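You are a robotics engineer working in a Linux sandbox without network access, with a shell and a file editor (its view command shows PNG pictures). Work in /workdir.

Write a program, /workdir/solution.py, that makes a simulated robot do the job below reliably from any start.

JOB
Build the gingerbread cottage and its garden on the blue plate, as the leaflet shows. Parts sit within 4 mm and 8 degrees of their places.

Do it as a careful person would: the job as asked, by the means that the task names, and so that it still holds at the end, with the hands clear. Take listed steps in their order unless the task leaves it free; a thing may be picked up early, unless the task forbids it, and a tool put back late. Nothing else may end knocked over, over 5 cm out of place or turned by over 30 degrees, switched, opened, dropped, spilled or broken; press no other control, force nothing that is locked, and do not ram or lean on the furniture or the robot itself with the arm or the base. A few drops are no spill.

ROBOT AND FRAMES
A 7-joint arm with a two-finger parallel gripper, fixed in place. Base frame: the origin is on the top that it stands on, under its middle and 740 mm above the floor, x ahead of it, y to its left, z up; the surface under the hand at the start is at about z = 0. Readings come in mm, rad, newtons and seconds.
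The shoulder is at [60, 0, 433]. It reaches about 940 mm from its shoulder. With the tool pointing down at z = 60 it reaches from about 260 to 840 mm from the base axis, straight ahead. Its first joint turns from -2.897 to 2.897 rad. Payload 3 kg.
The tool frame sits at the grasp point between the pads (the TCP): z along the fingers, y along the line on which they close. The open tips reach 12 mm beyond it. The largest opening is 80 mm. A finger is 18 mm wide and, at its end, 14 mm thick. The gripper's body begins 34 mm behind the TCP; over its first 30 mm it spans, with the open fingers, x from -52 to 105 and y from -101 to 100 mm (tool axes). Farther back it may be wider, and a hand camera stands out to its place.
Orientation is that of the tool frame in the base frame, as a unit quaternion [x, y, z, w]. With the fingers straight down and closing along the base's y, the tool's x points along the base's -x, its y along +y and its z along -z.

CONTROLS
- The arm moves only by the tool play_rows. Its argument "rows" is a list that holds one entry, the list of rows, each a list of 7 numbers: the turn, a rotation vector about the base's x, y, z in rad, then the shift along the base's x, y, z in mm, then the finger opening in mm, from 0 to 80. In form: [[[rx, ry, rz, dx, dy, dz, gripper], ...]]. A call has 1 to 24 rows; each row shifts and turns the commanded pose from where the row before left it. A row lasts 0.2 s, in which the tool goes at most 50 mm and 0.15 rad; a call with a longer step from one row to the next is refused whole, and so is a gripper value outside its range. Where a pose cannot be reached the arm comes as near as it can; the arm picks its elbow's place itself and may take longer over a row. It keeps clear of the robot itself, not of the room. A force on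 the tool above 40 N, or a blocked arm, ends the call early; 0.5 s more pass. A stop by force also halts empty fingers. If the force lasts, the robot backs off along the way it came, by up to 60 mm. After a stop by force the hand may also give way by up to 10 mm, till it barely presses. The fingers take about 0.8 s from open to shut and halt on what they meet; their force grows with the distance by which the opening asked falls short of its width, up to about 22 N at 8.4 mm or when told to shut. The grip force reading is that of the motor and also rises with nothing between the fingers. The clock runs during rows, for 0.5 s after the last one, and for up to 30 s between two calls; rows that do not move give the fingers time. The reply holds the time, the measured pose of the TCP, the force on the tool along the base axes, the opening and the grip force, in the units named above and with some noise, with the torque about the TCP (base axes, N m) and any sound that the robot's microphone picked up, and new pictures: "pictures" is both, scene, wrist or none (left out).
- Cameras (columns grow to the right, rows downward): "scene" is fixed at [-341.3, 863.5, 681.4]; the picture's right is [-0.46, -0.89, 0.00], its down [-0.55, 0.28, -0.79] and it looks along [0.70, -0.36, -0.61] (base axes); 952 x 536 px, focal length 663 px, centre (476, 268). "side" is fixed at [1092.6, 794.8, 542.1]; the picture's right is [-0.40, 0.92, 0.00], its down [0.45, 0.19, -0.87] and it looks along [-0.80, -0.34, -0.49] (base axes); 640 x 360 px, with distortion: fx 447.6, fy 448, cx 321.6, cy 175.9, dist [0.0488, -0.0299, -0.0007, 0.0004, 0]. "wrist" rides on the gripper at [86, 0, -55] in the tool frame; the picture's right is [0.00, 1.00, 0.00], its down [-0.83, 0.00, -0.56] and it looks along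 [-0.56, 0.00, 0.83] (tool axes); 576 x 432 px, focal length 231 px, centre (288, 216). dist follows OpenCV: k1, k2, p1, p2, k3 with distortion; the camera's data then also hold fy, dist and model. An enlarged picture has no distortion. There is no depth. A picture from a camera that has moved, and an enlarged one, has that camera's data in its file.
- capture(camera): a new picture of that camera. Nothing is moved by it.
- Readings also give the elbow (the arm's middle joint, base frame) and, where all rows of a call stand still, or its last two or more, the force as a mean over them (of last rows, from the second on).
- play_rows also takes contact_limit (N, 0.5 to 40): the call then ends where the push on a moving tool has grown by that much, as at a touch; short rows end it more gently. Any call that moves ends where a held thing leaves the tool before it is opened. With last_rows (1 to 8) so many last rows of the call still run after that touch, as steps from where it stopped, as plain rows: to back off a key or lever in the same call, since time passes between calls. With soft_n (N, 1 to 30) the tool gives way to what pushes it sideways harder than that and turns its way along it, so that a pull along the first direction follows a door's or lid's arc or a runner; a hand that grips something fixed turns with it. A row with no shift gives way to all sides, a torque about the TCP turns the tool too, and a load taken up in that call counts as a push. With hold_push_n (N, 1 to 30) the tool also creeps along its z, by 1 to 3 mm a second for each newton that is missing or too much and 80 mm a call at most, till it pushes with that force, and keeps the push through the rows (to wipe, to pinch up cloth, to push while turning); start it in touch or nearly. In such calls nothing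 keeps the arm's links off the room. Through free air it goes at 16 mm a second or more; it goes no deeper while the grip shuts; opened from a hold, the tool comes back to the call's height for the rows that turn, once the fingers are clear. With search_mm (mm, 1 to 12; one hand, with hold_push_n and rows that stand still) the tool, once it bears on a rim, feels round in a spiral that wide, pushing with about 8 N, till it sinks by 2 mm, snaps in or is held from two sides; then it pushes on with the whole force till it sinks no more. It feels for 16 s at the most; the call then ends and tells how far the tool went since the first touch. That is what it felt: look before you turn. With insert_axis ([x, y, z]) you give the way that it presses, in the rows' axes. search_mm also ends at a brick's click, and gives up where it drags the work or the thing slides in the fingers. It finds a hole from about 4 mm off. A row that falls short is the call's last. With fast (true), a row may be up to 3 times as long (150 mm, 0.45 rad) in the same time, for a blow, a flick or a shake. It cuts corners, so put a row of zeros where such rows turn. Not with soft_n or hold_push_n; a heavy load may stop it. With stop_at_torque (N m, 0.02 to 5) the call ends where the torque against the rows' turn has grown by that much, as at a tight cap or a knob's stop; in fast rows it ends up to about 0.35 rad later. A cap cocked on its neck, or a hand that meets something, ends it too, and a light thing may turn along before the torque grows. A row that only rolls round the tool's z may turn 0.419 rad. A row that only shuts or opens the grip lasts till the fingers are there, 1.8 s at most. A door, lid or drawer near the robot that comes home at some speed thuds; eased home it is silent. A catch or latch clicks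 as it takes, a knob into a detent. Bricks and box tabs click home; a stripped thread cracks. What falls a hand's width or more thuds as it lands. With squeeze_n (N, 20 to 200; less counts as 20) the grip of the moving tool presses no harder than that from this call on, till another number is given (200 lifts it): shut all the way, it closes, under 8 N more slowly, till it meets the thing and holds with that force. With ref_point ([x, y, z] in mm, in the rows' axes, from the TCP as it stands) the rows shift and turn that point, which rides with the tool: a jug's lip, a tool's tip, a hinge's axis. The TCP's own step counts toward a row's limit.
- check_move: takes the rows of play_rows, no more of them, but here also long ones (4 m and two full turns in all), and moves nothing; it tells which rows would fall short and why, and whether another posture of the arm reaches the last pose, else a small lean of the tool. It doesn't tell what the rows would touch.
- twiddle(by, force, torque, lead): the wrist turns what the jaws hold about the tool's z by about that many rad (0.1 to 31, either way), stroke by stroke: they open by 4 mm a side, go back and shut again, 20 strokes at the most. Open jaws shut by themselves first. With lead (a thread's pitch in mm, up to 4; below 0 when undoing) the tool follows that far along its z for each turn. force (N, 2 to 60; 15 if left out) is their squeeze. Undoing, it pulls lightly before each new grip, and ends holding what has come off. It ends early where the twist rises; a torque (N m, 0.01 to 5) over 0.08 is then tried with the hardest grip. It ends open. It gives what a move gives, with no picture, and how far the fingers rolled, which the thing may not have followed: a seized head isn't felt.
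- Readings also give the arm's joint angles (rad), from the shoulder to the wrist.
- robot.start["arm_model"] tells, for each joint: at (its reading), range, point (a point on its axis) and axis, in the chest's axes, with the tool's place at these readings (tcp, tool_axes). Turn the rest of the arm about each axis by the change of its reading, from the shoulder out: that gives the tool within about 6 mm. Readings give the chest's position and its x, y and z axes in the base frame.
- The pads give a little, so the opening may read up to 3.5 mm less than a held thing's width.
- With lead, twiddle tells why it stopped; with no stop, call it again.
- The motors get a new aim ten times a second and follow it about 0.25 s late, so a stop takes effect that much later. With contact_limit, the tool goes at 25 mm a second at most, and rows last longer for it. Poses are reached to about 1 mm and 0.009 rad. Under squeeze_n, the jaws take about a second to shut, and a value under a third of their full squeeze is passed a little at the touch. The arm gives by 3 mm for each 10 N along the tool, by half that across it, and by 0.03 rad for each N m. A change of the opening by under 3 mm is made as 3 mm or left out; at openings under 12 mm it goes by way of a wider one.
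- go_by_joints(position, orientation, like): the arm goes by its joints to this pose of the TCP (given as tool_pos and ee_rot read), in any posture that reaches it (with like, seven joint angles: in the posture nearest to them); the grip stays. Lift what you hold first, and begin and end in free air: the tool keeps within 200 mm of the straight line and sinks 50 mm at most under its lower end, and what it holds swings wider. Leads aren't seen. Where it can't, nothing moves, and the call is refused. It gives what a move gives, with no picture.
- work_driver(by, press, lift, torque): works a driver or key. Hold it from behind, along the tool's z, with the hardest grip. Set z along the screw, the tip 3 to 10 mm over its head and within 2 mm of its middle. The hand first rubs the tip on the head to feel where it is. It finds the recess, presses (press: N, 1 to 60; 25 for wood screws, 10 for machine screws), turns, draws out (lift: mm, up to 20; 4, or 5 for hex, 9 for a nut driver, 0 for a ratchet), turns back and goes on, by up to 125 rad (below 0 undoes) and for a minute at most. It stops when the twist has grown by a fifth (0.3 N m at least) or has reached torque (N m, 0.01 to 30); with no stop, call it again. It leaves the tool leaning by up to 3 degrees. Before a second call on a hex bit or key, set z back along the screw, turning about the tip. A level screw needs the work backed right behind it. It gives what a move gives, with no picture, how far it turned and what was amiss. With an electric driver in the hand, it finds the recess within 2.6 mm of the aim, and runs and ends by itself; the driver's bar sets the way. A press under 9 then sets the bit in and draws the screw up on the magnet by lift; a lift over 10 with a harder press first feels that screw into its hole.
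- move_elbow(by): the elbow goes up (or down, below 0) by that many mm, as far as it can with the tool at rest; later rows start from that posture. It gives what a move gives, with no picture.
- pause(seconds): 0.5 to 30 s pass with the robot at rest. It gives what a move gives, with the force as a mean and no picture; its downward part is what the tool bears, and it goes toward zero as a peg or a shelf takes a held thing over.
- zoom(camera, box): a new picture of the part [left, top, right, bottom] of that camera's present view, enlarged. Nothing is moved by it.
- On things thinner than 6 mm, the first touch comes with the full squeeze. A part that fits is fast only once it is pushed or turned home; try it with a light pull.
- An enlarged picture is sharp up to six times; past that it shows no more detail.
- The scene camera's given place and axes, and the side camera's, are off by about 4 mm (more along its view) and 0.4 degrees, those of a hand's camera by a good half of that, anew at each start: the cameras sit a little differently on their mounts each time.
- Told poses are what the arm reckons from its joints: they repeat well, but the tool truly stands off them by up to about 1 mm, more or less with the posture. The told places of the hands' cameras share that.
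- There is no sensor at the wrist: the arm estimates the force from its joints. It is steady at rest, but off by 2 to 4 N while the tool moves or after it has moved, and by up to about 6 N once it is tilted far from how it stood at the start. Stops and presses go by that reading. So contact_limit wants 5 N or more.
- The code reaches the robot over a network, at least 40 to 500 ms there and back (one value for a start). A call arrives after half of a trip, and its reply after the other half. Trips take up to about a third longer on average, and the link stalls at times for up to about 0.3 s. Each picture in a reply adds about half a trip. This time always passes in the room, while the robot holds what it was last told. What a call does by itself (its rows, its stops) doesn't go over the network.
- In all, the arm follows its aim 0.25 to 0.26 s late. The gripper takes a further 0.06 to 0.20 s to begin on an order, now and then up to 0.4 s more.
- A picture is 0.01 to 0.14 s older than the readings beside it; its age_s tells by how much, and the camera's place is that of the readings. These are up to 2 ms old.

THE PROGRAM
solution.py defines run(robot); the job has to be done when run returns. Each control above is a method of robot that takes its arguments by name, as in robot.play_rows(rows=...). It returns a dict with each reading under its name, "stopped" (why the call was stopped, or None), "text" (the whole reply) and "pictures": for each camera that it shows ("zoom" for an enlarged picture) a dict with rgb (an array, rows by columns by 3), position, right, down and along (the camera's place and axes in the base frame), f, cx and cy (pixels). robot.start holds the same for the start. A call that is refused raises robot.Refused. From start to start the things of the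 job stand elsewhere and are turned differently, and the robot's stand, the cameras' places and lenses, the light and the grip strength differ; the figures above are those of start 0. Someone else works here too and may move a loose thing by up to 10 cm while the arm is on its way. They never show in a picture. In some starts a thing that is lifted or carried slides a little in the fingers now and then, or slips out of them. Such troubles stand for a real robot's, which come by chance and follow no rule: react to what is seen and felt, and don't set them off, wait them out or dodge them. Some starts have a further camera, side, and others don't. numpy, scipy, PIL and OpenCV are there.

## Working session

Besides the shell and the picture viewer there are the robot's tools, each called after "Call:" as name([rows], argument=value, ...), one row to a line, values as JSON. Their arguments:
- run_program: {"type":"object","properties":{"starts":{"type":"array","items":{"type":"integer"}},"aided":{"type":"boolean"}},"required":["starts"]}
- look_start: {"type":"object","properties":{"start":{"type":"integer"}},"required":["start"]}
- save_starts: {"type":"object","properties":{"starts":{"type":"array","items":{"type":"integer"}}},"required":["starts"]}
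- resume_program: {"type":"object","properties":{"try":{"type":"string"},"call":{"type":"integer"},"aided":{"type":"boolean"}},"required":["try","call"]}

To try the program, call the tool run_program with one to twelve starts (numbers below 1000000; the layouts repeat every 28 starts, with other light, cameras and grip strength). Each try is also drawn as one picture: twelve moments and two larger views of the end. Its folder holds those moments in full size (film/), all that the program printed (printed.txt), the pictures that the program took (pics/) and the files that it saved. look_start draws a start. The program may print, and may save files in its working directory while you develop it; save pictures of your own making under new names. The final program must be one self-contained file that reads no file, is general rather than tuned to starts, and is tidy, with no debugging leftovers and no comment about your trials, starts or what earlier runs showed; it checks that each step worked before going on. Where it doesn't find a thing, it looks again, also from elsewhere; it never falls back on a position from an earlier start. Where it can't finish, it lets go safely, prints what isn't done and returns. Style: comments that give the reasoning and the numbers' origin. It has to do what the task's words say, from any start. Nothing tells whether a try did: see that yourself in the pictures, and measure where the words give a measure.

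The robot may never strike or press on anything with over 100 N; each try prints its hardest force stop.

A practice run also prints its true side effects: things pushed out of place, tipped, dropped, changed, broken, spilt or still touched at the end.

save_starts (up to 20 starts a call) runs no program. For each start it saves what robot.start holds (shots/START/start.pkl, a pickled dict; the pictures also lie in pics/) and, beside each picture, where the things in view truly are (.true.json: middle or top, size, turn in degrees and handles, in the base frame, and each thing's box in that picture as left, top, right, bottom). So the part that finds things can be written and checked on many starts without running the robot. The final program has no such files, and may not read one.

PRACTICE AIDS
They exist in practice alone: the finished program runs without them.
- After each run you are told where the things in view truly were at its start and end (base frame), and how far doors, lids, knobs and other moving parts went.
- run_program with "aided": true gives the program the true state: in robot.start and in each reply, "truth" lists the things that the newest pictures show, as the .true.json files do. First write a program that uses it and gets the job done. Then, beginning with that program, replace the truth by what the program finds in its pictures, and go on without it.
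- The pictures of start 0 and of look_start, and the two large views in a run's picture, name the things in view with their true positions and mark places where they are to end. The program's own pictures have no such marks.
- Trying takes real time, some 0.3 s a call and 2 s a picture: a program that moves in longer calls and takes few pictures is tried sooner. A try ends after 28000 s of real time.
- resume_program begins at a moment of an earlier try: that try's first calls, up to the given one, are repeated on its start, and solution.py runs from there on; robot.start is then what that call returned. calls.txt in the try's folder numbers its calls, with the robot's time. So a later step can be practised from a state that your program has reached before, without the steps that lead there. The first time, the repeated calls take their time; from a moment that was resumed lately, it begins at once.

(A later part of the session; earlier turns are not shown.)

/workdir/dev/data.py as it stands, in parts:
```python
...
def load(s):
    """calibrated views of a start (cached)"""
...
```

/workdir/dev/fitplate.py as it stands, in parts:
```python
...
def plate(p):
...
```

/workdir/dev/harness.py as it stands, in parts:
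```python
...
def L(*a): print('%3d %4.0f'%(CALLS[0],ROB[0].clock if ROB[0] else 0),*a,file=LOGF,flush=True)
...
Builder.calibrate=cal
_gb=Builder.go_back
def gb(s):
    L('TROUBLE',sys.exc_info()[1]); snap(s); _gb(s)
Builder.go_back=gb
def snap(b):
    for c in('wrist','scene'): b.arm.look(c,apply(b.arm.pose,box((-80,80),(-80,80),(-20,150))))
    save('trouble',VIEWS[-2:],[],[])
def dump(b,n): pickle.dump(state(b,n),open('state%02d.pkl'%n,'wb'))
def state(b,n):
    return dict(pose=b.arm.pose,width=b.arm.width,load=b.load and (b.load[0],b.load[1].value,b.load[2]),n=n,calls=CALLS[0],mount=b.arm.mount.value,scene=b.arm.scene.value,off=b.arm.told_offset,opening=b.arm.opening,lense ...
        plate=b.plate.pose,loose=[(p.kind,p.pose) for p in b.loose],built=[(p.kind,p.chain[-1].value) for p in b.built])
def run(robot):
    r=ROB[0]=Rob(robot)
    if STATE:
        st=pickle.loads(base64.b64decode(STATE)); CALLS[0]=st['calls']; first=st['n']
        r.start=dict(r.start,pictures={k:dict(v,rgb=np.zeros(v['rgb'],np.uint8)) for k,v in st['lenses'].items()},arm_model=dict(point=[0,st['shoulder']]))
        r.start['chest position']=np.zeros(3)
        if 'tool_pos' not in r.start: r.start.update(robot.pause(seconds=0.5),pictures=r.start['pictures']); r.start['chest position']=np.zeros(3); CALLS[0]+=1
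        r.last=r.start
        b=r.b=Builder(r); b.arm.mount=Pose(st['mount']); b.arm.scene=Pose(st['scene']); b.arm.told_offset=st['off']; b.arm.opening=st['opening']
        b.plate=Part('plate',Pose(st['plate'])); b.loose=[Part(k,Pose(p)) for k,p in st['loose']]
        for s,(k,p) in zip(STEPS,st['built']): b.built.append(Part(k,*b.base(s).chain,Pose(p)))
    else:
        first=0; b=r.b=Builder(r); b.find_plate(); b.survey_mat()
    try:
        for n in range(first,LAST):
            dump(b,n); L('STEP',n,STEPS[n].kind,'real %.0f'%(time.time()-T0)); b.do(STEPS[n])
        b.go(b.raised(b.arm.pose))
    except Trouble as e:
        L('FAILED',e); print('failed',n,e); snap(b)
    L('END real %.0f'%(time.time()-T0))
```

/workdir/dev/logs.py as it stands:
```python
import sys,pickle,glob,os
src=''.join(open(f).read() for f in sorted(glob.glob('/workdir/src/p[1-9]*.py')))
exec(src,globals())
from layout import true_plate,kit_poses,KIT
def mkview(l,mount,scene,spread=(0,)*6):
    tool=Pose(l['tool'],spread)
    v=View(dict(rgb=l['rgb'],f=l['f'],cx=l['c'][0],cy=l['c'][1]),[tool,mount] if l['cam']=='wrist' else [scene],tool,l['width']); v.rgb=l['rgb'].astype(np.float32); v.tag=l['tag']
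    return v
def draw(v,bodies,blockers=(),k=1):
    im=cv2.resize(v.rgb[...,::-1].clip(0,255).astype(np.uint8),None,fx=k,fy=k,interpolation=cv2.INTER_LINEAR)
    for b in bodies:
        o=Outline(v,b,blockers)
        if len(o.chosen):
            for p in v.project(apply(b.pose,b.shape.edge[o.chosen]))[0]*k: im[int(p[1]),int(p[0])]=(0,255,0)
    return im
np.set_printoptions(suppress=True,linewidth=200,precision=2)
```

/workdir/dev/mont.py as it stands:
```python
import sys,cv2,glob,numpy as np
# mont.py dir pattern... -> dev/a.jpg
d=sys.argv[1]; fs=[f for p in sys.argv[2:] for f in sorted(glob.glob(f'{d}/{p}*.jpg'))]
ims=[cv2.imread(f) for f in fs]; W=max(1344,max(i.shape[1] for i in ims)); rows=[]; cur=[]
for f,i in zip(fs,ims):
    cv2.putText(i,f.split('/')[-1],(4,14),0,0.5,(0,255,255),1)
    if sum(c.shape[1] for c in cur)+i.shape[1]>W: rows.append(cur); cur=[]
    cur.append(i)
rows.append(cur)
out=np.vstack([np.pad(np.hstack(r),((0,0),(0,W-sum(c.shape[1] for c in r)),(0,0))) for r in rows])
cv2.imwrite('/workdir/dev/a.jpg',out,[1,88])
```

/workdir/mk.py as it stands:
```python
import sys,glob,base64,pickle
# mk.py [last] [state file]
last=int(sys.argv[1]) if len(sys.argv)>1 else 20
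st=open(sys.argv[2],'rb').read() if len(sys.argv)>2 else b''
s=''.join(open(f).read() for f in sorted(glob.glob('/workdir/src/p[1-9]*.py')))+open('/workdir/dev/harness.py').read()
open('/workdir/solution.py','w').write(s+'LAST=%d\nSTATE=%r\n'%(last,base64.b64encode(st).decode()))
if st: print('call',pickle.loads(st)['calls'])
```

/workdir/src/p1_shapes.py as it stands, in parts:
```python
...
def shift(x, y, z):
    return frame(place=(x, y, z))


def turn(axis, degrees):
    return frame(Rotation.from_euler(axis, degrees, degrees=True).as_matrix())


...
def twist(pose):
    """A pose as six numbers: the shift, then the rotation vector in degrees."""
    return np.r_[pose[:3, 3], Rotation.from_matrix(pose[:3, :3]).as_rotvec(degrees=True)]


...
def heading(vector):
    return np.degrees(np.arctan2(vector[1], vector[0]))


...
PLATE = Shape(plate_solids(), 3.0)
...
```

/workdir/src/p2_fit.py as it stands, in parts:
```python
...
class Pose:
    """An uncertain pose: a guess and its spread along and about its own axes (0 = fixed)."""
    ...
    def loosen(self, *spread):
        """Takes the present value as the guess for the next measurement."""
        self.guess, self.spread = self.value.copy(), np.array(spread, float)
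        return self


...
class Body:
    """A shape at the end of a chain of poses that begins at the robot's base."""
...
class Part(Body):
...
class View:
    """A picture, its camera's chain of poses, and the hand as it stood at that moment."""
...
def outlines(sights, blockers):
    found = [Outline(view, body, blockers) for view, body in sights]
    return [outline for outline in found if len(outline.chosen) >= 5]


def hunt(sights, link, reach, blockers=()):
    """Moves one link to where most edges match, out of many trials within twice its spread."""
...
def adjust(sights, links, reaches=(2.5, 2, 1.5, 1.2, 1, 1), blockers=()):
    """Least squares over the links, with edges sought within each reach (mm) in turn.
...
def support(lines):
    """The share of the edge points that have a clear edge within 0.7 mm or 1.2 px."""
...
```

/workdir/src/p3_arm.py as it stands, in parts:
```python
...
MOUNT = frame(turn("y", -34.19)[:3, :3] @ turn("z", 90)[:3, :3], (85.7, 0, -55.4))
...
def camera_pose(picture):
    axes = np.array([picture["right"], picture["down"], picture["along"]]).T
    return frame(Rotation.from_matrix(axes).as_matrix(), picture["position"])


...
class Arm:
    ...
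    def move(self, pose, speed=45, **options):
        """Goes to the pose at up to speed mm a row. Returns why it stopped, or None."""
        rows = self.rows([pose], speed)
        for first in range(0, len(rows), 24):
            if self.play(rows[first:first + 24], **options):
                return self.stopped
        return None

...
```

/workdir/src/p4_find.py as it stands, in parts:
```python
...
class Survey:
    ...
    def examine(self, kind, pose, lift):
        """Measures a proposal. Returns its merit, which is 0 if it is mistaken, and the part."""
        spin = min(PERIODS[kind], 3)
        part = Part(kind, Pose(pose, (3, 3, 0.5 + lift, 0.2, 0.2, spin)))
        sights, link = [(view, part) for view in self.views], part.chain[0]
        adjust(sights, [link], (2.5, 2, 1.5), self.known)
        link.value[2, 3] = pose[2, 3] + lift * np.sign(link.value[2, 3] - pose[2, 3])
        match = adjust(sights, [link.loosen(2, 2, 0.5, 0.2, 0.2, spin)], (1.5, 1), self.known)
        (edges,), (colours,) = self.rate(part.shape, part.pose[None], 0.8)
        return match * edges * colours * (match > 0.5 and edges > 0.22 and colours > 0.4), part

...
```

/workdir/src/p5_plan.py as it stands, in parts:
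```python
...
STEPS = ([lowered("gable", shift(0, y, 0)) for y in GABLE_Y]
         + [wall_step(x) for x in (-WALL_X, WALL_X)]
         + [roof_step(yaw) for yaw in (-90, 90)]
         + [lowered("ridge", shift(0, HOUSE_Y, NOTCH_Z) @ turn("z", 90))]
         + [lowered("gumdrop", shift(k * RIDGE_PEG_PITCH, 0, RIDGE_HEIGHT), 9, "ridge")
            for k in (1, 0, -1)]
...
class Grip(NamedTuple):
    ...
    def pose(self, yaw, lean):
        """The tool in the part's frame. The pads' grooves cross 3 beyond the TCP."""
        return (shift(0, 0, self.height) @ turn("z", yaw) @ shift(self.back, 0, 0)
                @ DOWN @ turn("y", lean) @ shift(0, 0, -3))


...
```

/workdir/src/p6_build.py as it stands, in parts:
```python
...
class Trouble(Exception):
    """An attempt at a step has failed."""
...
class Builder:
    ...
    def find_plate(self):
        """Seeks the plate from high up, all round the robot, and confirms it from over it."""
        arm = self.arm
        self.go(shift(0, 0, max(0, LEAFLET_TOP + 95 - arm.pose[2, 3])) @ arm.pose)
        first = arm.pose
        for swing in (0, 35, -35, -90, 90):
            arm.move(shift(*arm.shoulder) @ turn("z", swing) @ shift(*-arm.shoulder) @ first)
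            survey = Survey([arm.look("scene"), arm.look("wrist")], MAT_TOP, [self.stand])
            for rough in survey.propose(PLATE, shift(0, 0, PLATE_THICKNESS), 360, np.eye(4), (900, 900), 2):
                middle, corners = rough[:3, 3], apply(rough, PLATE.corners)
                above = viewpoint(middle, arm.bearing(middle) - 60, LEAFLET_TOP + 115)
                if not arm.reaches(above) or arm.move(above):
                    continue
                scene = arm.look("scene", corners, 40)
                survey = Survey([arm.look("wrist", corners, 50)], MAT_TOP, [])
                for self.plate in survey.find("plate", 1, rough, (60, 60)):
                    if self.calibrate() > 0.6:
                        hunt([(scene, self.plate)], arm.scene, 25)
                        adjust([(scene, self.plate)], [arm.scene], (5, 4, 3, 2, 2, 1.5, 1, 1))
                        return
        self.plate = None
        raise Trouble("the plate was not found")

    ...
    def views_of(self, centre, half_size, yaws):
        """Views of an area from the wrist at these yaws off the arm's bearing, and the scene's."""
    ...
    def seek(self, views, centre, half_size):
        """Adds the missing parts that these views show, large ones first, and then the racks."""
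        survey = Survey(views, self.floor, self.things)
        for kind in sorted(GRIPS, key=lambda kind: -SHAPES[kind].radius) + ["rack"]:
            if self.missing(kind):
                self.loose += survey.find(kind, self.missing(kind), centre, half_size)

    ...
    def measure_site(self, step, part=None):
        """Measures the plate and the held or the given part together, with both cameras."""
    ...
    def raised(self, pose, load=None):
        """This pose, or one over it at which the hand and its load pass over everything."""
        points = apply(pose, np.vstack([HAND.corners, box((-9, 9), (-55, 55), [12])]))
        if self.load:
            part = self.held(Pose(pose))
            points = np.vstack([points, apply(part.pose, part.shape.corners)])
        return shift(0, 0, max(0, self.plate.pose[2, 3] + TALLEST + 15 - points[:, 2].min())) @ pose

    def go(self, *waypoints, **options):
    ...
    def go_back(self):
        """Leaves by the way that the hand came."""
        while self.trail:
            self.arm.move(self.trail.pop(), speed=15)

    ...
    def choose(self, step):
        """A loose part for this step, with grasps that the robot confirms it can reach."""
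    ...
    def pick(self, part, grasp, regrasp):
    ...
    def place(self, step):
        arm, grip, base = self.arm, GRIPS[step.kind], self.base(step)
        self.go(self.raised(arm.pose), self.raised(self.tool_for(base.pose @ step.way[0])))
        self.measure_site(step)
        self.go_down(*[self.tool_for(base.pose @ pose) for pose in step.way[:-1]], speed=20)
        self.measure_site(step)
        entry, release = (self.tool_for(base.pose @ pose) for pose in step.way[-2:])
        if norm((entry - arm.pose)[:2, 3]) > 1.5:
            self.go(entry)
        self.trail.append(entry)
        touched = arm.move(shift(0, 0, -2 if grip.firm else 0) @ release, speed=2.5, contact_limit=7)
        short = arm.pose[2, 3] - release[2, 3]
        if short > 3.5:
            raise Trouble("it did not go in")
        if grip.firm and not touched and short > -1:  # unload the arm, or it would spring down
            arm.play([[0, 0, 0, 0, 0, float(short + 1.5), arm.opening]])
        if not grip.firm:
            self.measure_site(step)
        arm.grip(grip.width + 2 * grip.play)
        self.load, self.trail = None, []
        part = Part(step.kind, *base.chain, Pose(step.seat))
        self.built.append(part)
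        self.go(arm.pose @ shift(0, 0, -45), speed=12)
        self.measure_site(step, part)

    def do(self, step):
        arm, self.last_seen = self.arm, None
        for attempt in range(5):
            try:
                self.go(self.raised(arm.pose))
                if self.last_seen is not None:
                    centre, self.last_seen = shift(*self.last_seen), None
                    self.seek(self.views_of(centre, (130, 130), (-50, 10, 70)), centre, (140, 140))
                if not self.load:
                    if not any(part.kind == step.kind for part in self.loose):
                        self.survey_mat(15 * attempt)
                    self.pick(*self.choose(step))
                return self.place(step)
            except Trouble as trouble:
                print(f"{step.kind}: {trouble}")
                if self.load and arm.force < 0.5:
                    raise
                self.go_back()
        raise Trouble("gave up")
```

View /workdir/dev/a.jpg

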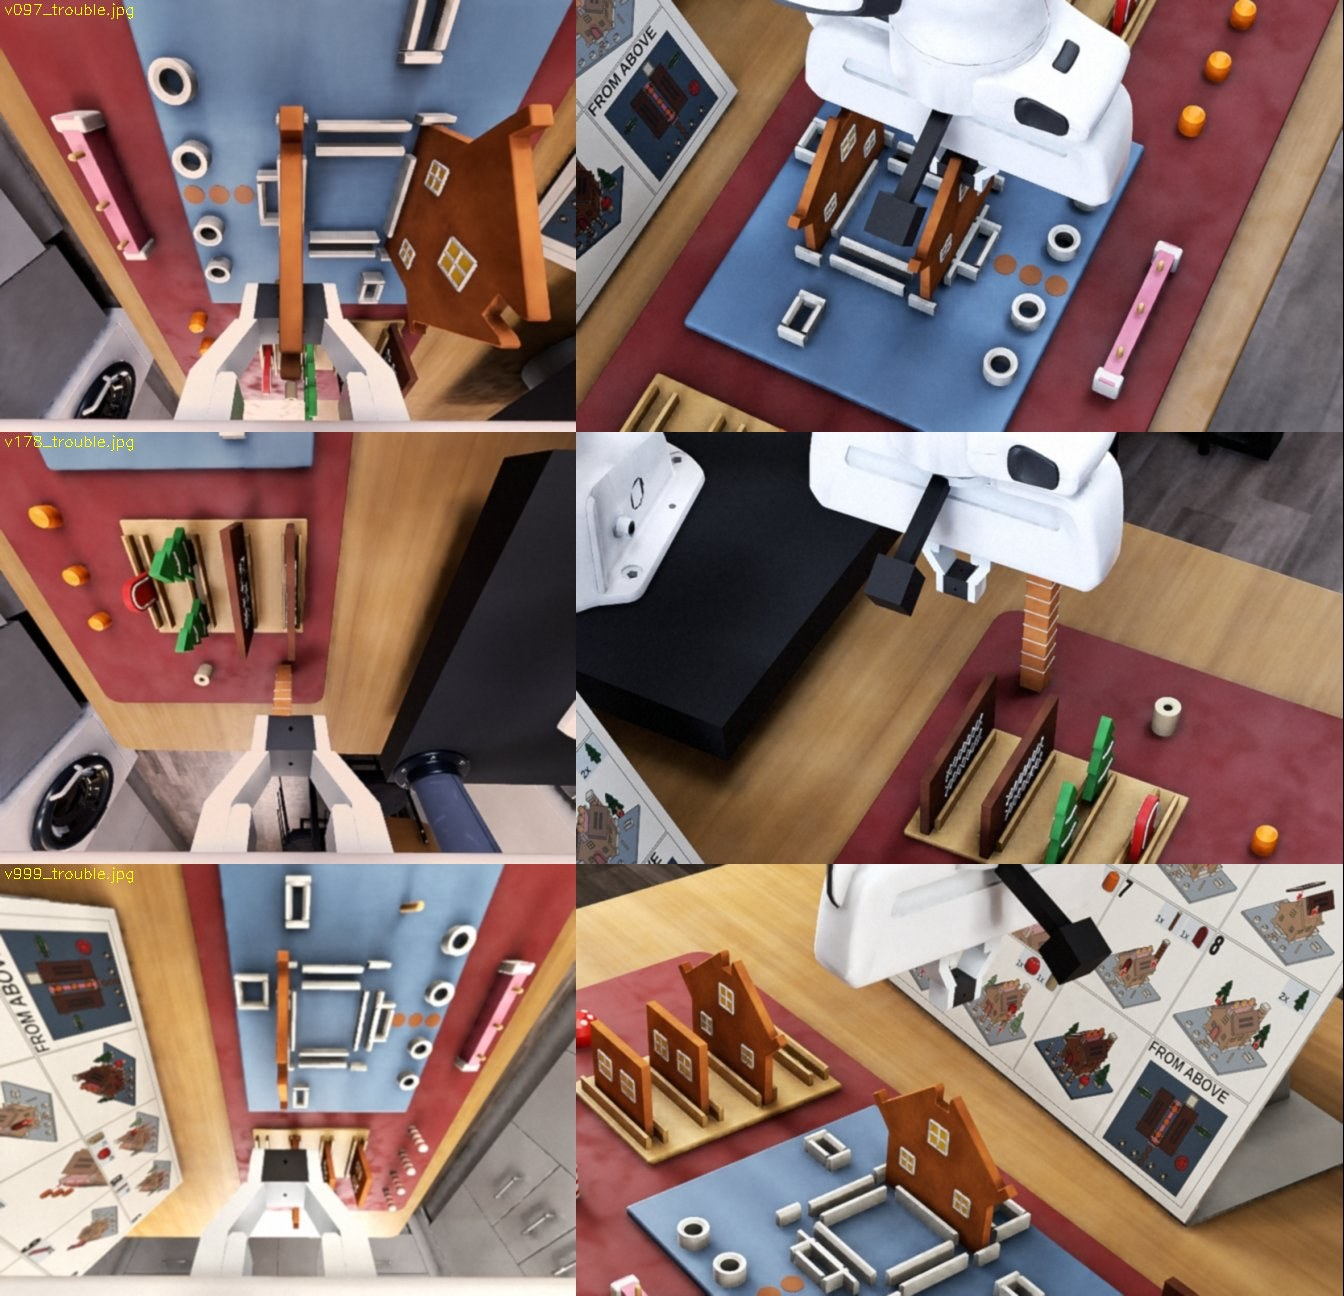

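```bash
cd /workdir/dev; ls ../runs/028_start1/pics | head -30 | tr '\n' ' '; cat ../runs/028_start1/pics/*_zoom.json | head -c 600; echo; head -26 ../runs/028_start1/calls.txt | cut -c1-110
```

```text
000_scene.json 000_scene.png 000_side.json 000_side.png 000_wrist.json 000_wrist.png 003_zoom.json 003_zoom.png 004_zoom.json 004_zoom.png 008_zoom.json 008_zoom.png 009_zoom.json 009_zoom.png 011_zoom.json 011_zoom.png 013_zoom.json 013_zoom.png 016_zoom.json 016_zoom.png 019_zoom.json 019_zoom.png 021_zoom.json 021_zoom.png 023_zoom.json 023_zoom.png 024_zoom.json 024_zoom.png 027_zoom.json 027_zoom.png {"position": [766.3, 695.7, 910.4], "right": [-0.4549, 0.8905, 0.0], "down": [0.7646, 0.3906, -0.5127], "along": [-0.4566, -0.2333, -0.8586], "f": 574.7, "cx": 476.0, "cy": 268.0, "age_s": 0.075}{"position": [323.8, 256.6, 435.2], "right": [-0.0019, 1.0, -0.0009], "down": [0.8264, 0.002, 0.5631], "along": [0.5631, 0.0003, -0.8264], "f": 231.4, "cx": 288.0, "cy": 216.0, "age_s": 0.044}{"position": [766.3, 695.7, 910.4], "right": [-0.4549, 0.8905, 0.0], "down": [0.7646, 0.3906, -0.5127], "along": [-0.4566, -0.2333, -0.8586], "f": 1495.3, "cx": 469.5, "cy": 265.4, "age_s": 0.103}{"position": [154
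1 1.6 s play_rows
2 2.5 s play_rows
3 2.6 s zoom
4 2.9 s zoom
5 4.5 s check_move
6 6.7 s play_rows
7 6.9 s zoom
8 7.1 s zoom
9 9.5 s play_rows
10 9.7 s zoom
11 11.7 s play_rows
12 11.8 s zoom
13 15.6 s play_rows
14 15.7 s zoom
15 19.5 s play_rows
16 19.6 s zoom
17 22.4 s play_rows
18 22.5 s zoom
19 23.9 s play_rows
20 24.1 s zoom
21 24.3 s zoom
22 26.1 s play_rows
23 26.2 s zoom
24 26.9 s check_move
25 31.6 s play_rows
26 31.7 s zoom
```

```bash
cd /workdir/dev; cat > tcal.py <<'E'
from logs import *
import json
def pics(d):
    out=[]
    for f in sorted(glob.glob(d+'/pics/*_zoom.json')):
        p=json.load(open(f)); p['file']=f[:-4]+'png'; out.append(p)
    return out
def rd(p): p['rgb']=cv2.imread(p['file'])[...,::-1]; return p
if __name__=='__main__':
    d='../runs/028_start1'; P=pics(d); st=pickle.load(open(d+'/state00.pkl','rb'))
    mount=Pose(MOUNT,(2,2,3,.3,.3,.3)); V=[]
    for p,w in zip(P[4:12],[80]*5+[80.2,80.2,30.4]):
        tool=Pose(shift(*-st['off'])@camera_pose(p)@inv(MOUNT)); V.append(View(rd(p),[tool,mount],tool,w))
    T=st['plate']; plate=Body(PLATE,Pose(shift(*T[:3,3])@turn('z',heading(T[:,0]))))
    sights=[(v,plate) for v in V[:5]]; links=[plate.chain[0].loosen(5,5,3,.1,.1,2),mount]+[v.tool.loosen(.3,.3,.3,.02,.02,.02) for v in V[:5]]
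    print(adjust(sights,links,(5,5,4,3,2,2)),twist(inv(MOUNT)@mount.value),mount.doubt,twist(turn('z',180)@plate.pose))
    F=[(v,f) for v in V[5:] for f in v.fingers]; sp,mount.spread=mount.spread,np.array([1.,2,3,0,0,0]); hunt(F,mount,5); print(twist(inv(MOUNT)@mount.value)); print(adjust(F,[mount],(1.5,1,1)),twist(inv(MOUNT)@mount.value)); mount.spread=sp
    print(adjust(sights+F,links,(3,2,1.5,1,1,.7)),twist(inv(MOUNT)@mount.value),support(outlines(sights,())),support(outlines(F,())),twist(turn('z',180)@plate.pose))
    ims=[draw(v,[plate]+v.fingers) for v in (V[0],V[2],V[5],V[7])]; cv2.imwrite('a.jpg',np.vstack([np.hstack(ims[:2]),np.hstack(ims[2:])]),[1,90])
E
python3 tcal.py
```

```text
0.8899983147960904 [-1.    0.57  2.4   0.04 -0.19 -0.14] [0.23 0.41 0.57 0.03 0.07 0.1 ] [-276.66 -449.45   17.58    0.07    0.07    1.32]
[-0.9   0.24  3.36  0.04 -0.19 -0.14]
0.8308351177730193 [-0.93  0.3   3.39  0.04 -0.19 -0.14]
0.8802499132245749 [-0.83  0.36  3.31  0.08 -0.23 -0.08] 0.8852007291534191 0.8315519452757589 [-276.69 -449.43   16.72    0.05    0.05    1.26]
```

View /workdir/dev/a.jpg

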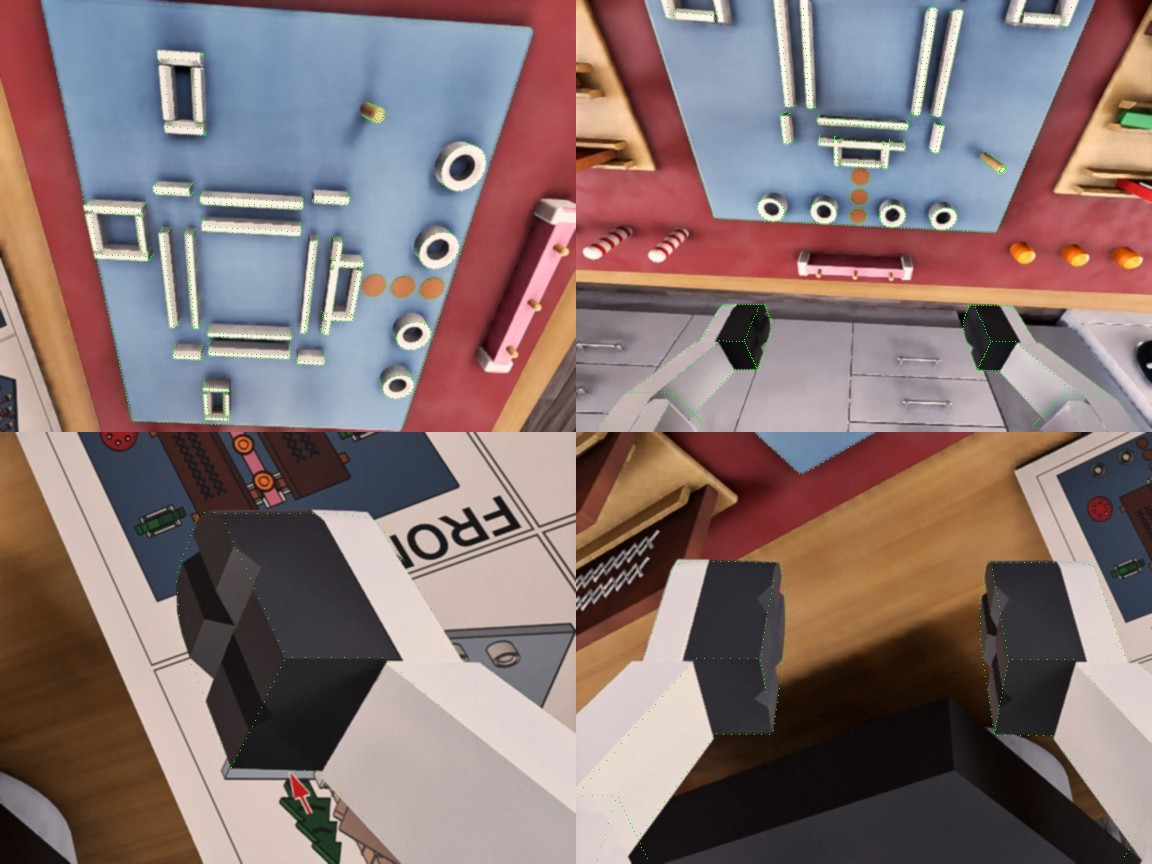

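```bash
cd /workdir; python3 - <<'E'
p='src/p4_find.py'; s=open(p).read()
s=s.replace("(3, 3, 0.5 + lift, 0.2, 0.2, spin)","(3, 3, 0.5 + lift, 0, 0, spin)").replace("link.loosen(2, 2, 0.5, 0.2, 0.2, spin)","link.loosen(2, 2, 0.5, 0, 0, spin)")
open(p,'w').write(s)
p='src/p6_build.py'; s=open(p).read()
s=s.replace("speed=2.5, contact_limit=7)","speed=2.5, contact_limit=10)")
s=s.replace('''        first = arm.pose
        for swing in (0, 35, -35, -90, 90):
            arm.move(''','''        first = arm.pose
        for swing in (0, 35, -35, -90, 90):
            if swing:
                arm.move(''')
a=s.index('    def do(self')
s=s[:a]+'''    def in_seat(self, step):
        """Whether a part that was lost has dropped into its seat."""
        arm, base = self.arm, self.base(step)
        part = Part(step.kind, *base.chain, Pose(step.seat))
        if norm((arm.pose - part.pose)[:2, 3]) > 80:
            return False
        self.built.append(part)
        match = self.measure_site(step, part)[1]
        off = twist(inv(step.seat) @ part.chain[-1].value)
        if match > 0.6 and norm(off[:3]) < 3 and norm(off[3:]) < 6:
            return True
        self.built.remove(part)
        return False

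    def do(self, step):
        arm, self.last_seen = self.arm, None
        for attempt in range(5):
            try:
                self.go(self.raised(arm.pose))
                if self.last_seen is not None:
                    centre, self.last_seen = shift(*self.last_seen[:2], self.floor), None
                    self.seek(self.views_of(centre, (130, 130), (-50, 10, 70)), centre, (140, 140))
                if not self.load:
                    self.pick(*self.choose(step))
                return self.place(step)
            except Trouble as trouble:
                print(f"{step.kind}: {trouble}"[:60])
                if self.load and arm.force < 0.5:
                    self.load, self.last_seen = None, arm.pose[:3, 3]
                    self.go_back()
                    if self.in_seat(step):
                        return
                self.go_back()
                if "no part" in str(trouble):
                    raise
        raise Trouble("gave up")
'''
open(p,'w').write(s)
p='dev/harness.py'; s=open(p).read()
s=s.replace('''            dump(b,n); L('STEP',n,STEPS[n].kind,'real %.0f'%(time.time()-T0)); b.do(STEPS[n])
''','''            k=STEPS[n].kind; have=[p.kind for p in b.built]
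            if (k in('roof panel','ridge') and have.count('gable')<2) or (k=='gumdrop' and 'ridge' not in have) or (k=='cap' and 'stem' not in have): continue
            dump(b,n); L('STEP',n,k,'real %.0f'%(time.time()-T0))
            try: b.do(STEPS[n])
            except Trouble as e:
                L('FAILED',e); print('failed',n,e)
                if b.load: raise
''')
s=s.replace("    L('TROUBLE',sys.exc_info()[1]); snap(s); _gb(s)","    if sys.exc_info()[1] is not LASTE[0]: LASTE[0]=sys.exc_info()[1]; L('TROUBLE',str(LASTE[0])[:60],s.arm.pose[:3,3]); snap(s)\n    _gb(s)")
s=s.replace("_gb=Builder.go_back","_gb=Builder.go_back; LASTE=[None]")
s=s.replace("built=[(p.kind,p.chain[-1].value) for p in b.built])","built=[(p.kind,p.chain[-1].value) for p in b.built])")
s=s.replace("for s,(k,p) in zip(STEPS,st['built']): b.built.append(Part(k,*b.base(s).chain,Pose(p)))","for k,p in st['built']: b.built.append(Part(k,*b.base([s for s in STEPS if s.kind==k][0]).chain,Pose(p)))")
open(p,'w').write(s)
E
python3 mk.py 20
```

```text
(no output)
```

Call:
run_program(starts=[2,3,4,5])

```text
start 2: the program ran to its end; ended at 836 s after 599 calls; force stops 0; side effects: none; picture: runs/029_start2/film.png
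truly, at the start (base frame, mm): cottage plate middle [281.0, 465.0, 28.0], turned -180.0 degrees; gingerbread gable middle [516.0, 420.0, 67.0], turned -180.0 degrees; gingerbread gable middle [516.0, 370.0, 67.0], turned -180.0 degrees; gingerbread wall middle [516.0, 520.0, 46.0], turned -180.0 degrees; gingerbread wall middle [516.0, 470.0, 46.0], turned -180.0 degrees; gingerbread roof panel middle [46.0, 419.0, 42.0], turned -180.0 degrees; gingerbread roof panel middle [46.0, 369.0, 42.0], turned -180.0 degrees; wafer ridge middle [281.0, 625.0, 23.0], turned -90.0 degrees; orange gumdrop middle [111.0, 599.0, 17.0], turned -180.0 degrees; orange gumdrop middle [56.0, 599.0, 17.0], turned -180.0 degrees; orange gumdrop middle [1.0, 599.0, 17.0], turned -180.0 degrees; biscuit door middle [46.0, 519.0, 39.0], turned -180.0 degrees; biscuit tree middle [80.0, 469.0, 53.0], turned -180.0 degrees; biscuit tree middle [12.0, 469.0, 53.0], turned -180.0 degrees; fudge chimney middle [-79.0, 379.0, 71.0], turned -180.0 degrees; peppermint post middle [621.0, 600.0, 28.0], turned -180.0 degrees
truly, at the end (base frame, mm): cottage plate middle [281.0, 465.0, 28.0], turned -180.0 degrees; gingerbread gable middle [281.0, 491.0, 70.0], turned -180.0 degrees; gingerbread gable middle [281.0, 406.0, 70.0], turned 180.0 degrees; gingerbread wall middle [237.0, 449.0, 49.0], turned -90.0 degrees; gingerbread wall middle [325.0, 449.0, 49.0], turned -90.0 degrees; gingerbread roof panel middle [240.0, 449.0, 103.0], turned 90.0 degrees; gingerbread roof panel middle [321.0, 449.0, 103.0], turned 90.0 degrees; wafer ridge middle [281.0, 449.0, 127.0], turned -180.0 degrees; orange gumdrop middle [282.0, 449.0, 141.0], turned 162.0 degrees; orange gumdrop middle [282.0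, 413.0, 141.0], turned 151.0 degrees; orange gumdrop middle [281.0, 485.0, 141.0], turned 130.0 degrees; biscuit door middle [282.0, 506.0, 42.0], turned -180.0 degrees; biscuit tree middle [181.0, 415.0, 56.0], turned 1.0 degrees; biscuit tree middle [381.0, 425.0, 56.0], turned -180.0 degrees; fudge chimney middle [251.0, 373.0, 79.0], turned 90.0 degrees; peppermint post middle [207.0, 558.0, 36.0], turned 160.0 degrees

start 3: the program ran to its end; ended at 908 s after 653 calls; force stops 0; side effects: none; picture: runs/029_start3/film.png
truly, at the start (base frame, mm): cottage plate middle [349.0, 449.0, 28.0], turned 180.0 degrees; gingerbread gable middle [583.0, 403.0, 67.0], turned 180.0 degrees; gingerbread gable middle [583.0, 353.0, 67.0], turned 180.0 degrees; gingerbread wall middle [584.0, 503.0, 46.0], turned 180.0 degrees; gingerbread wall middle [584.0, 453.0, 46.0], turned 180.0 degrees; gingerbread roof panel middle [113.0, 405.0, 42.0], turned 180.0 degrees; gingerbread roof panel middle [113.0, 355.0, 42.0], turned 180.0 degrees; wafer ridge middle [349.0, 609.0, 23.0], turned -90.0 degrees; orange gumdrop middle [179.0, 585.0, 17.0], turned 180.0 degrees; orange gumdrop middle [124.0, 585.0, 17.0], turned 180.0 degrees; orange gumdrop middle [69.0, 585.0, 17.0], turned 180.0 degrees; biscuit door middle [114.0, 505.0, 39.0], turned 180.0 degrees; biscuit tree middle [148.0, 455.0, 53.0], turned 180.0 degrees; biscuit tree middle [80.0, 455.0, 53.0], turned 180.0 degrees; fudge chimney middle [-12.0, 366.0, 71.0], turned 180.0 degrees; peppermint post middle [689.0, 582.0, 28.0], turned 180.0 degrees
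truly, at the end (base frame, mm): cottage plate middle [349.0, 449.0, 28.0], turned 180.0 degrees; gingerbread gable middle [348.0, 476.0, 70.0], turned 180.0 degrees; gingerbread gable middle [348.0, 390.0, 70.0], turned -179.0 degrees; gingerbread wall middle [305.0, 432.0, 49.0], turned -91.0 degrees; gingerbread wall middle [564.0, 447.0, 43.0], turned -180.0 degrees; gingerbread roof panel middle [307.0, 433.0, 103.0], turned 90.0 degrees; gingerbread roof panel middle [389.0, 426.0, 103.0], turned 90.0 degrees; wafer ridge middle [348.0, 434.0, 127.0], turned 180.0 degrees; orange gumdrop middle [348.0, 469.0, 141.0], turned 161.0 degrees; orange gumdrop middle [349.0, 433.0, 141.0], turned 149.0 degrees; orange gumdrop middle [348.0, 397.0, 141.0], turned 129.0 degrees; biscuit door middle [349.0, 490.0, 42.0], turned 180.0 degrees; biscuit tree middle [448.0, 408.0, 56.0], turned -180.0 degrees; biscuit tree middle [249.0, 399.0, 56.0], turned 180.0 degrees; fudge chimney middle [318.0, 357.0, 79.0], turned 90.0 degrees; peppermint post middle [274.0, 543.0, 36.0], turned 161.0 degrees
wall: it did not go in
post: it did not go in
cap: the arm did not reach its pose
cap: the arm did not reach its pose

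start 4: the program ran to its end; ended at 961 s after 665 calls; force stops 0; side effects: none; picture: runs/029_start4/film.png
truly, at the start (base frame, mm): cottage plate middle [315.0, 458.0, 28.0], turned 179.0 degrees; gingerbread gable middle [549.0, 408.0, 67.0], turned 179.0 degrees; gingerbread gable middle [548.0, 358.0, 67.0], turned 179.0 degrees; gingerbread wall middle [552.0, 508.0, 46.0], turned 179.0 degrees; gingerbread wall middle [550.0, 458.0, 46.0], turned 179.0 degrees; gingerbread roof panel middle [80.0, 418.0, 42.0], turned 179.0 degrees; gingerbread roof panel middle [78.0, 368.0, 42.0], turned 179.0 degrees; wafer ridge middle [319.0, 618.0, 23.0], turned -91.0 degrees; orange gumdrop middle [148.0, 596.0, 17.0], turned 179.0 degrees; orange gumdrop middle [93.0, 597.0, 17.0], turned 179.0 degrees; orange gumdrop middle [38.0, 599.0, 17.0], turned 179.0 degrees; biscuit door middle [82.0, 518.0, 39.0], turned 179.0 degrees; biscuit tree middle [115.0, 467.0, 53.0], turned 179.0 degrees; biscuit tree middle [47.0, 468.0, 53.0], turned 179.0 degrees; fudge chimney middle [-46.0, 380.0, 71.0], turned 179.0 degrees; peppermint post middle [658.0, 586.0, 28.0], turned 179.0 degrees
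truly, at the end (base frame, mm): cottage plate middle [315.0, 458.0, 28.0], turned 179.0 degrees; gingerbread gable middle [315.0, 485.0, 70.0], turned 179.0 degrees; gingerbread gable middle [314.0, 398.0, 70.0], turned 179.0 degrees; gingerbread wall middle [271.0, 443.0, 49.0], turned -91.0 degrees; gingerbread wall middle [359.0, 440.0, 49.0], turned -91.0 degrees; gingerbread roof panel middle [274.0, 442.0, 103.0], turned 89.0 degrees; gingerbread roof panel middle [355.0, 440.0, 103.0], turned 89.0 degrees; wafer ridge middle [315.0, 443.0, 127.0], turned 179.0 degrees; orange gumdrop middle [316.0, 479.0, 141.0], turned 161.0 degrees; orange gumdrop middle [315.0, 406.0, 141.0], turned 148.0 degrees; orange gumdrop middle [315.0, 442.0, 141.0], turned 127.0 degrees; biscuit door middle [317.0, 524.0, 27.0], turned 178.0 degrees; biscuit tree middle [415.0, 415.0, 56.0], turned 179.0 degrees; biscuit tree middle [214.0, 410.0, 56.0], turned 178.0 degrees; fudge chimney middle [283.0, 366.0, 79.0], turned 89.0 degrees; peppermint post middle [243.0, 552.0, 36.0], turned 160.0 degrees
gable: it did not go in
gumdrop: it is not where it was
post: it did not go in

start 5: the program ran to its end; ended at 148 s after 105 calls; force stops 2, the hardest at 40 N; side effects: ginger gable1 is still touched; picture: runs/029_start5/film.png
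truly, at the start (base frame, mm): cottage plate middle [274.0, 464.0, 28.0], turned 180.0 degrees; gingerbread gable middle [509.0, 417.0, 67.0], turned 180.0 degrees; gingerbread gable middle [509.0, 367.0, 67.0], turned 180.0 degrees; gingerbread wall middle [509.0, 517.0, 46.0], turned 180.0 degrees; gingerbread wall middle [509.0, 467.0, 46.0], turned 180.0 degrees; gingerbread roof panel middle [39.0, 420.0, 42.0], turned 180.0 degrees; gingerbread roof panel middle [39.0, 370.0, 42.0], turned 180.0 degrees; wafer ridge middle [275.0, 624.0, 23.0], turned -90.0 degrees; orange gumdrop middle [105.0, 599.0, 17.0], turned 180.0 degrees; orange gumdrop middle [50.0, 600.0, 17.0], turned 180.0 degrees; orange gumdrop middle [-5.0, 600.0, 17.0], turned 180.0 degrees; biscuit door middle [39.0, 520.0, 39.0], turned 180.0 degrees; biscuit tree middle [73.0, 470.0, 53.0], turned 180.0 degrees; biscuit tree middle [5.0, 470.0, 53.0], turned 180.0 degrees; fudge chimney middle [-86.0, 380.0, 71.0], turned 180.0 degrees; peppermint post middle [615.0, 597.0, 28.0], turned 180.0 degrees
truly, at the end (base frame, mm): cottage plate middle [274.0, 464.0, 28.0], turned 180.0 degrees; gingerbread gable middle [509.0, 417.0, 67.0], turned 180.0 degrees; gingerbread gable middle [295.0, 402.0, 205.0], turned -180.0 degrees; gingerbread wall middle [509.0, 517.0, 46.0], turned 180.0 degrees; gingerbread wall middle [509.0, 467.0, 46.0], turned 180.0 degrees; gingerbread roof panel middle [39.0, 420.0, 42.0], turned 180.0 degrees; gingerbread roof panel middle [39.0, 370.0, 42.0], turned 180.0 degrees; wafer ridge middle [275.0, 624.0, 23.0], turned -90.0 degrees; orange gumdrop middle [105.0, 599.0, 17.0], turned 180.0 degrees; orange gumdrop middle [50.0, 600.0, 17.0], turned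 180.0 degrees; orange gumdrop middle [-5.0, 600.0, 17.0], turned 180.0 degrees; biscuit door middle [39.0, 520.0, 39.0], turned 180.0 degrees; biscuit tree middle [73.0, 470.0, 53.0], turned 180.0 degrees; biscuit tree middle [5.0, 470.0, 53.0], turned 180.0 degrees; fudge chimney middle [-86.0, 380.0, 71.0], turned 180.0 degrees; peppermint post middle [615.0, 597.0, 28.0], turned 180.0 degrees
gable: stopped in row 9: the force on the tool passed its li
gable: stopped in row 9: the force on the tool passed its li
gable: the arm did not reach its pose
gable: the arm did not reach its pose
gable: the arm did not reach its pose
failed 0 gave up
failed 0 gave up
```

```bash
cd /workdir; sed -n '/STEP 6/,$p' runs/029_start2/log.txt | grep -v 'loose 0.9\|loose 1.0\| grip ' | sed 's/plate \[[^]]*\] //; s/{[^}]*} //; s/  */ /g' | cut -c1-130; python3 dev/mont.py runs/029_start2 'v*built_door' 'v*built_cap' 'v*built_chimney'
```

```text
200 300 STEP 6 ridge real 370
212 317 pinch 3 17.9 14.1 11.8/2.1
217 324 held [0.93 0.84] part [ 0.18 -0.09 -0.73 0.3 0.42 0.1 ]
220 327 held [0.85 0.86] part [ 0.37 -0.09 -0.74 0.48 0.67 0.07]
221 330 move err [-0.1 -0.77 0.24] [ 0.09 -0.36 -0.01] w 11.8 2.4
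223 330 held [0.85 0.87] part [ 0.27 -0.03 -0.8 0.58 0.62 0.02]
227 334 built [0.89 0.93] part [ 0.19 -0.1 -0.22 -0.39 -0.04 0.04]
227 334 STEP 7 gumdrop real 404
238 349 pinch 3 22.9 18.9 17.4/4.0
243 355 held [0.89 0.95] part [-0.15 -0.03 -0.01 0.04 0.73 0.01]
246 358 held [0.9 0.96] part [-0.06 -0.01 -0.21 0.04 0.76 0.01]
247 361 move err [ 0.29 -0.01 0.37] [ 0.08 -0.08 -0.32] w 17.4 2.7
249 361 held [0.9 0.99] part [-0.12 0.02 -0.23 0.04 1.24 0.01]
253 365 built [0.91 0.99] part [0.18 0.68 0.27 0.24 0.01 0. ]
253 365 STEP 8 gumdrop real 438
264 380 pinch 3 23.4 19.4 17.1/1.5
269 386 held [0.91 0.99] part [ 0.19 0.01 0.1 0. 0.35 -0. ]
272 388 held [0.88 0.99] part [ 0.24 -0. 0.06 0.02 0.86 -0.01]
273 391 move err [ 0.22 -0.25 0.46] [ 0.28 0.27 -0.05] w 17.0 1.1
275 391 held [0.84 1. ] part [-0.03 0.01 -0.01 0.03 1.68 -0.01]
279 395 built [0.91 0.99] part [-0.2 0.46 0.33 0.35 -0.37 0. ]
279 395 STEP 9 gumdrop real 478
290 410 pinch 3 23.0 19.0 17.1/1.8
295 416 held [0.9 1. ] part [ 0.22 -0.01 0.45 0.02 0.14 0. ]
298 418 held [0.87 1. ] part [ 0.17 0.02 0.5 0.01 -0.08 -0. ]
299 421 move err [0.25 0.02 0.14] [-0.28 0.19 -0. ] w 17.1 2.0
301 421 held [0.85 1. ] part [ 0.18 0.02 0.5 -0.01 0.13 -0. ]
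305 426 built [0.89 0.99] part [-0.21 0.17 0.2 0.37 -0.17 0. ]
305 426 STEP 10 chimney real 520
309 432 loose 0.85 [ 0.06 0.01 -0.13 -0.03]
311 434 loose 0.78 [-0.17 -0.04 -0.2 -1.16]
313 437 loose 0.88 [-0.47 -0.16 -0.29 0.74]
319 445 pinch 6 25.1 22.1 19.8/1.4 25.8 21.8 19.8/1.7
324 452 held [0.92 0.79] part [ 0.38 -0.08 1.26 0.32 0.32 0.17]
327 456 held [0.85 0.88] part [ 0.66 -0.11 2.67 0.11 0.37 0.24]
328 459 move err [-0.98 -0.14 0.86] [ 0.11 -0.11 0.08] w 19.8 1.9
330 459 held [0.9 0.83] part [ 0.94 -0.16 3.67 0.52 0.56 0.61]
334 463 built [0.83 0.89] part [-0.64 0.45 -0.78 -0. 0.44 -2.55]
334 463 STEP 11 door real 563
346 479 pinch 3 35.8 31.8 29.9/1.7
351 485 held [0.88 0.93] part [-0.03 -0.07 -0.88 -0.16 -0.21 0.15]
355 490 held [0.89 0.95] part [ 0.29 -0.08 -1.32 -0.08 0.15 0.15]
356 493 move err [0.7 1.28 0.35] [ 0.23 0.3 -0.26] w 29.9 2.4
358 493 held [0.9 0.96] part [ 0.46 -0.07 -1.1 0. -0.44 0.07]
362 497 built [0.94 0.95] part [-0.96 -0.21 -0.38 -0.08 0.56 -1.07]
362 497 STEP 12 tree real 603
391 543 pinch 20 8.2 15.0 8.3 15.4 8.5 14.6 8.0/1.8
397 554 held [0.9 0.94] part [ 0.28 -0.07 0.1 0.18 -0.4 0.4 ]
400 557 held [0.94 0.95] part [ 0.14 -0.07 0.32 0.24 -0.89 0.49]
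401 560 move err [-0.04 -0.5 0.02] [ 0.14 0.25 -0. ] w 8.0 2.1
403 560 held [0.93 0.97] part [-0.46 -0.06 1.15 0.09 -0.1 0.41]
407 565 built [0.94 0.96] part [ 0.72 0.14 -0.78 0.04 -0.56 0.06]
407 565 STEP 13 tree real 677
431 606 pinch 14 8.2 15.0 8.3 15.4 8.5 14.6 8.0/2.2
436 612 held [0.82 0.9 ] part [ 0.79 -0.1 -0.2 -0.05 -1.3 0.21]
439 616 held [0.92 0.97] part [ 0.48 -0.07 0.3 0.02 -0.47 0.11]
440 619 move err [-0.36 0.24 0.95] [ 0.14 -0.01 -0.36] w 8.0 1.7
442 619 held [0.92 0.98] part [ 0.6 -0.06 0.73 0.06 0.4 0.14]
446 623 built [0.96 0.97] part [-0.67 0.25 -0.3 0.08 -0.08 0.64]
446 623 STEP 14 post real 740
461 644 held [0.78 0.67] part [ 0.18 -0.03 0.29 0.03 0.46 -0.01]
464 648 held [0.85 0.68] part [-0.6 -0.11 0.39 0.11 2.49 -0.04]
465 652 move err [0.28 0.01 2.35] [ 0.22 0.42 -0.13] w 9.9 19.9
470 656 built [0.9 0.92] part [ 0.11 0.28 -0.52 -0.01 0.18 -0. ]
470 656 STEP 15 post real 777
485 680 held [0.91 0.8 ] part [ 0.64 -0.14 -0.31 0.34 -0.18 -0.08]
488 683 held [0.87 0.74] part [ 0.8 -0.29 -0.28 0.65 -0.35 -0.14]
489 687 move err [ 0.58 -0.04 2.28] [ 0.14 -0.32 0.11] w 9.1 19.4
494 691 built [0.89 0.84] part [ 0.17 -0.02 -0.6 -0.25 -0.24 -0. ]
494 691 STEP 16 post real 815
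509 713 held [0.87 0.74] part [ 0.95 0.15 -0.05 -0.33 -0.94 -0.28]
512 717 held [0.91 0.77] part [ 0.89 0.16 0.04 -0.36 -0.62 -0.33]
513 720 move err [-0.57 0.07 2.58] [ 0.23 0.52 -0.21] w 9.1 19.8
518 724 built [0.92 0.97] part [ 0.3 0.12 0.04 -0.26 -1.6 0. ]
518 724 STEP 17 post real 850
533 746 held [0.9 0.94] part [-0.24 -0.05 0.66 0.15 -1.79 0.15]
536 750 held [0.91 0.94] part [-0.56 -0.1 0.99 0.24 -2.21 0.23]
537 753 move err [-0.9 -0.02 0.09] [-0.04 -0.06 -0.31] w 9.1 19.7
541 756 built [0.95 0.95] part [-0.88 -0.34 -0.3 -1.52 0.58 0. ]
541 756 STEP 18 stem real 884
556 777 pinch 6 25.1 22.1 19.8/1.1 25.9 21.9 19.8/2.0
561 783 held [0.93 0.97] part [-1.13 0.01 0.68 0.08 1.35 0.06]
564 787 held [0.98 0.96] part [-1.07 0.01 0.61 0.06 1.74 0.05]
565 792 move err [-1.4 0.65 -0.76] [ 0.01 -0.01 -0.06] w 19.8 1.6
567 792 held [0.95 0.93] part [-0.76 -0. 0.42 0.07 2.47 0.05]
571 796 built [0.97 1. ] part [ 0.18 -0.52 -0.64 -0.12 0.64 -0. ]
571 796 STEP 19 cap real 924
583 815 pinch 3 40.8 36.8 34.7/1.9
588 822 held [0.93 0.87] part [-0.26 0.05 0.81 -0.05 -0.19 -0.01]
591 826 held [0.92 1. ] part [ 0.06 0.03 0.58 -0.04 -0.01 -0.03]
592 829 move err [-0.51 0.3 0.61] [0.24 0.39 0.23] w 34.7 2.4
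594 829 held [0.95 1. ] part [ 0.45 0.02 0. -0.04 -0.16 -0.06]
598 833 built [0.96 1. ] part [ 0.38 -0.38 1.62 0.09 -0.43 0. ]
599 836 END real 964
```

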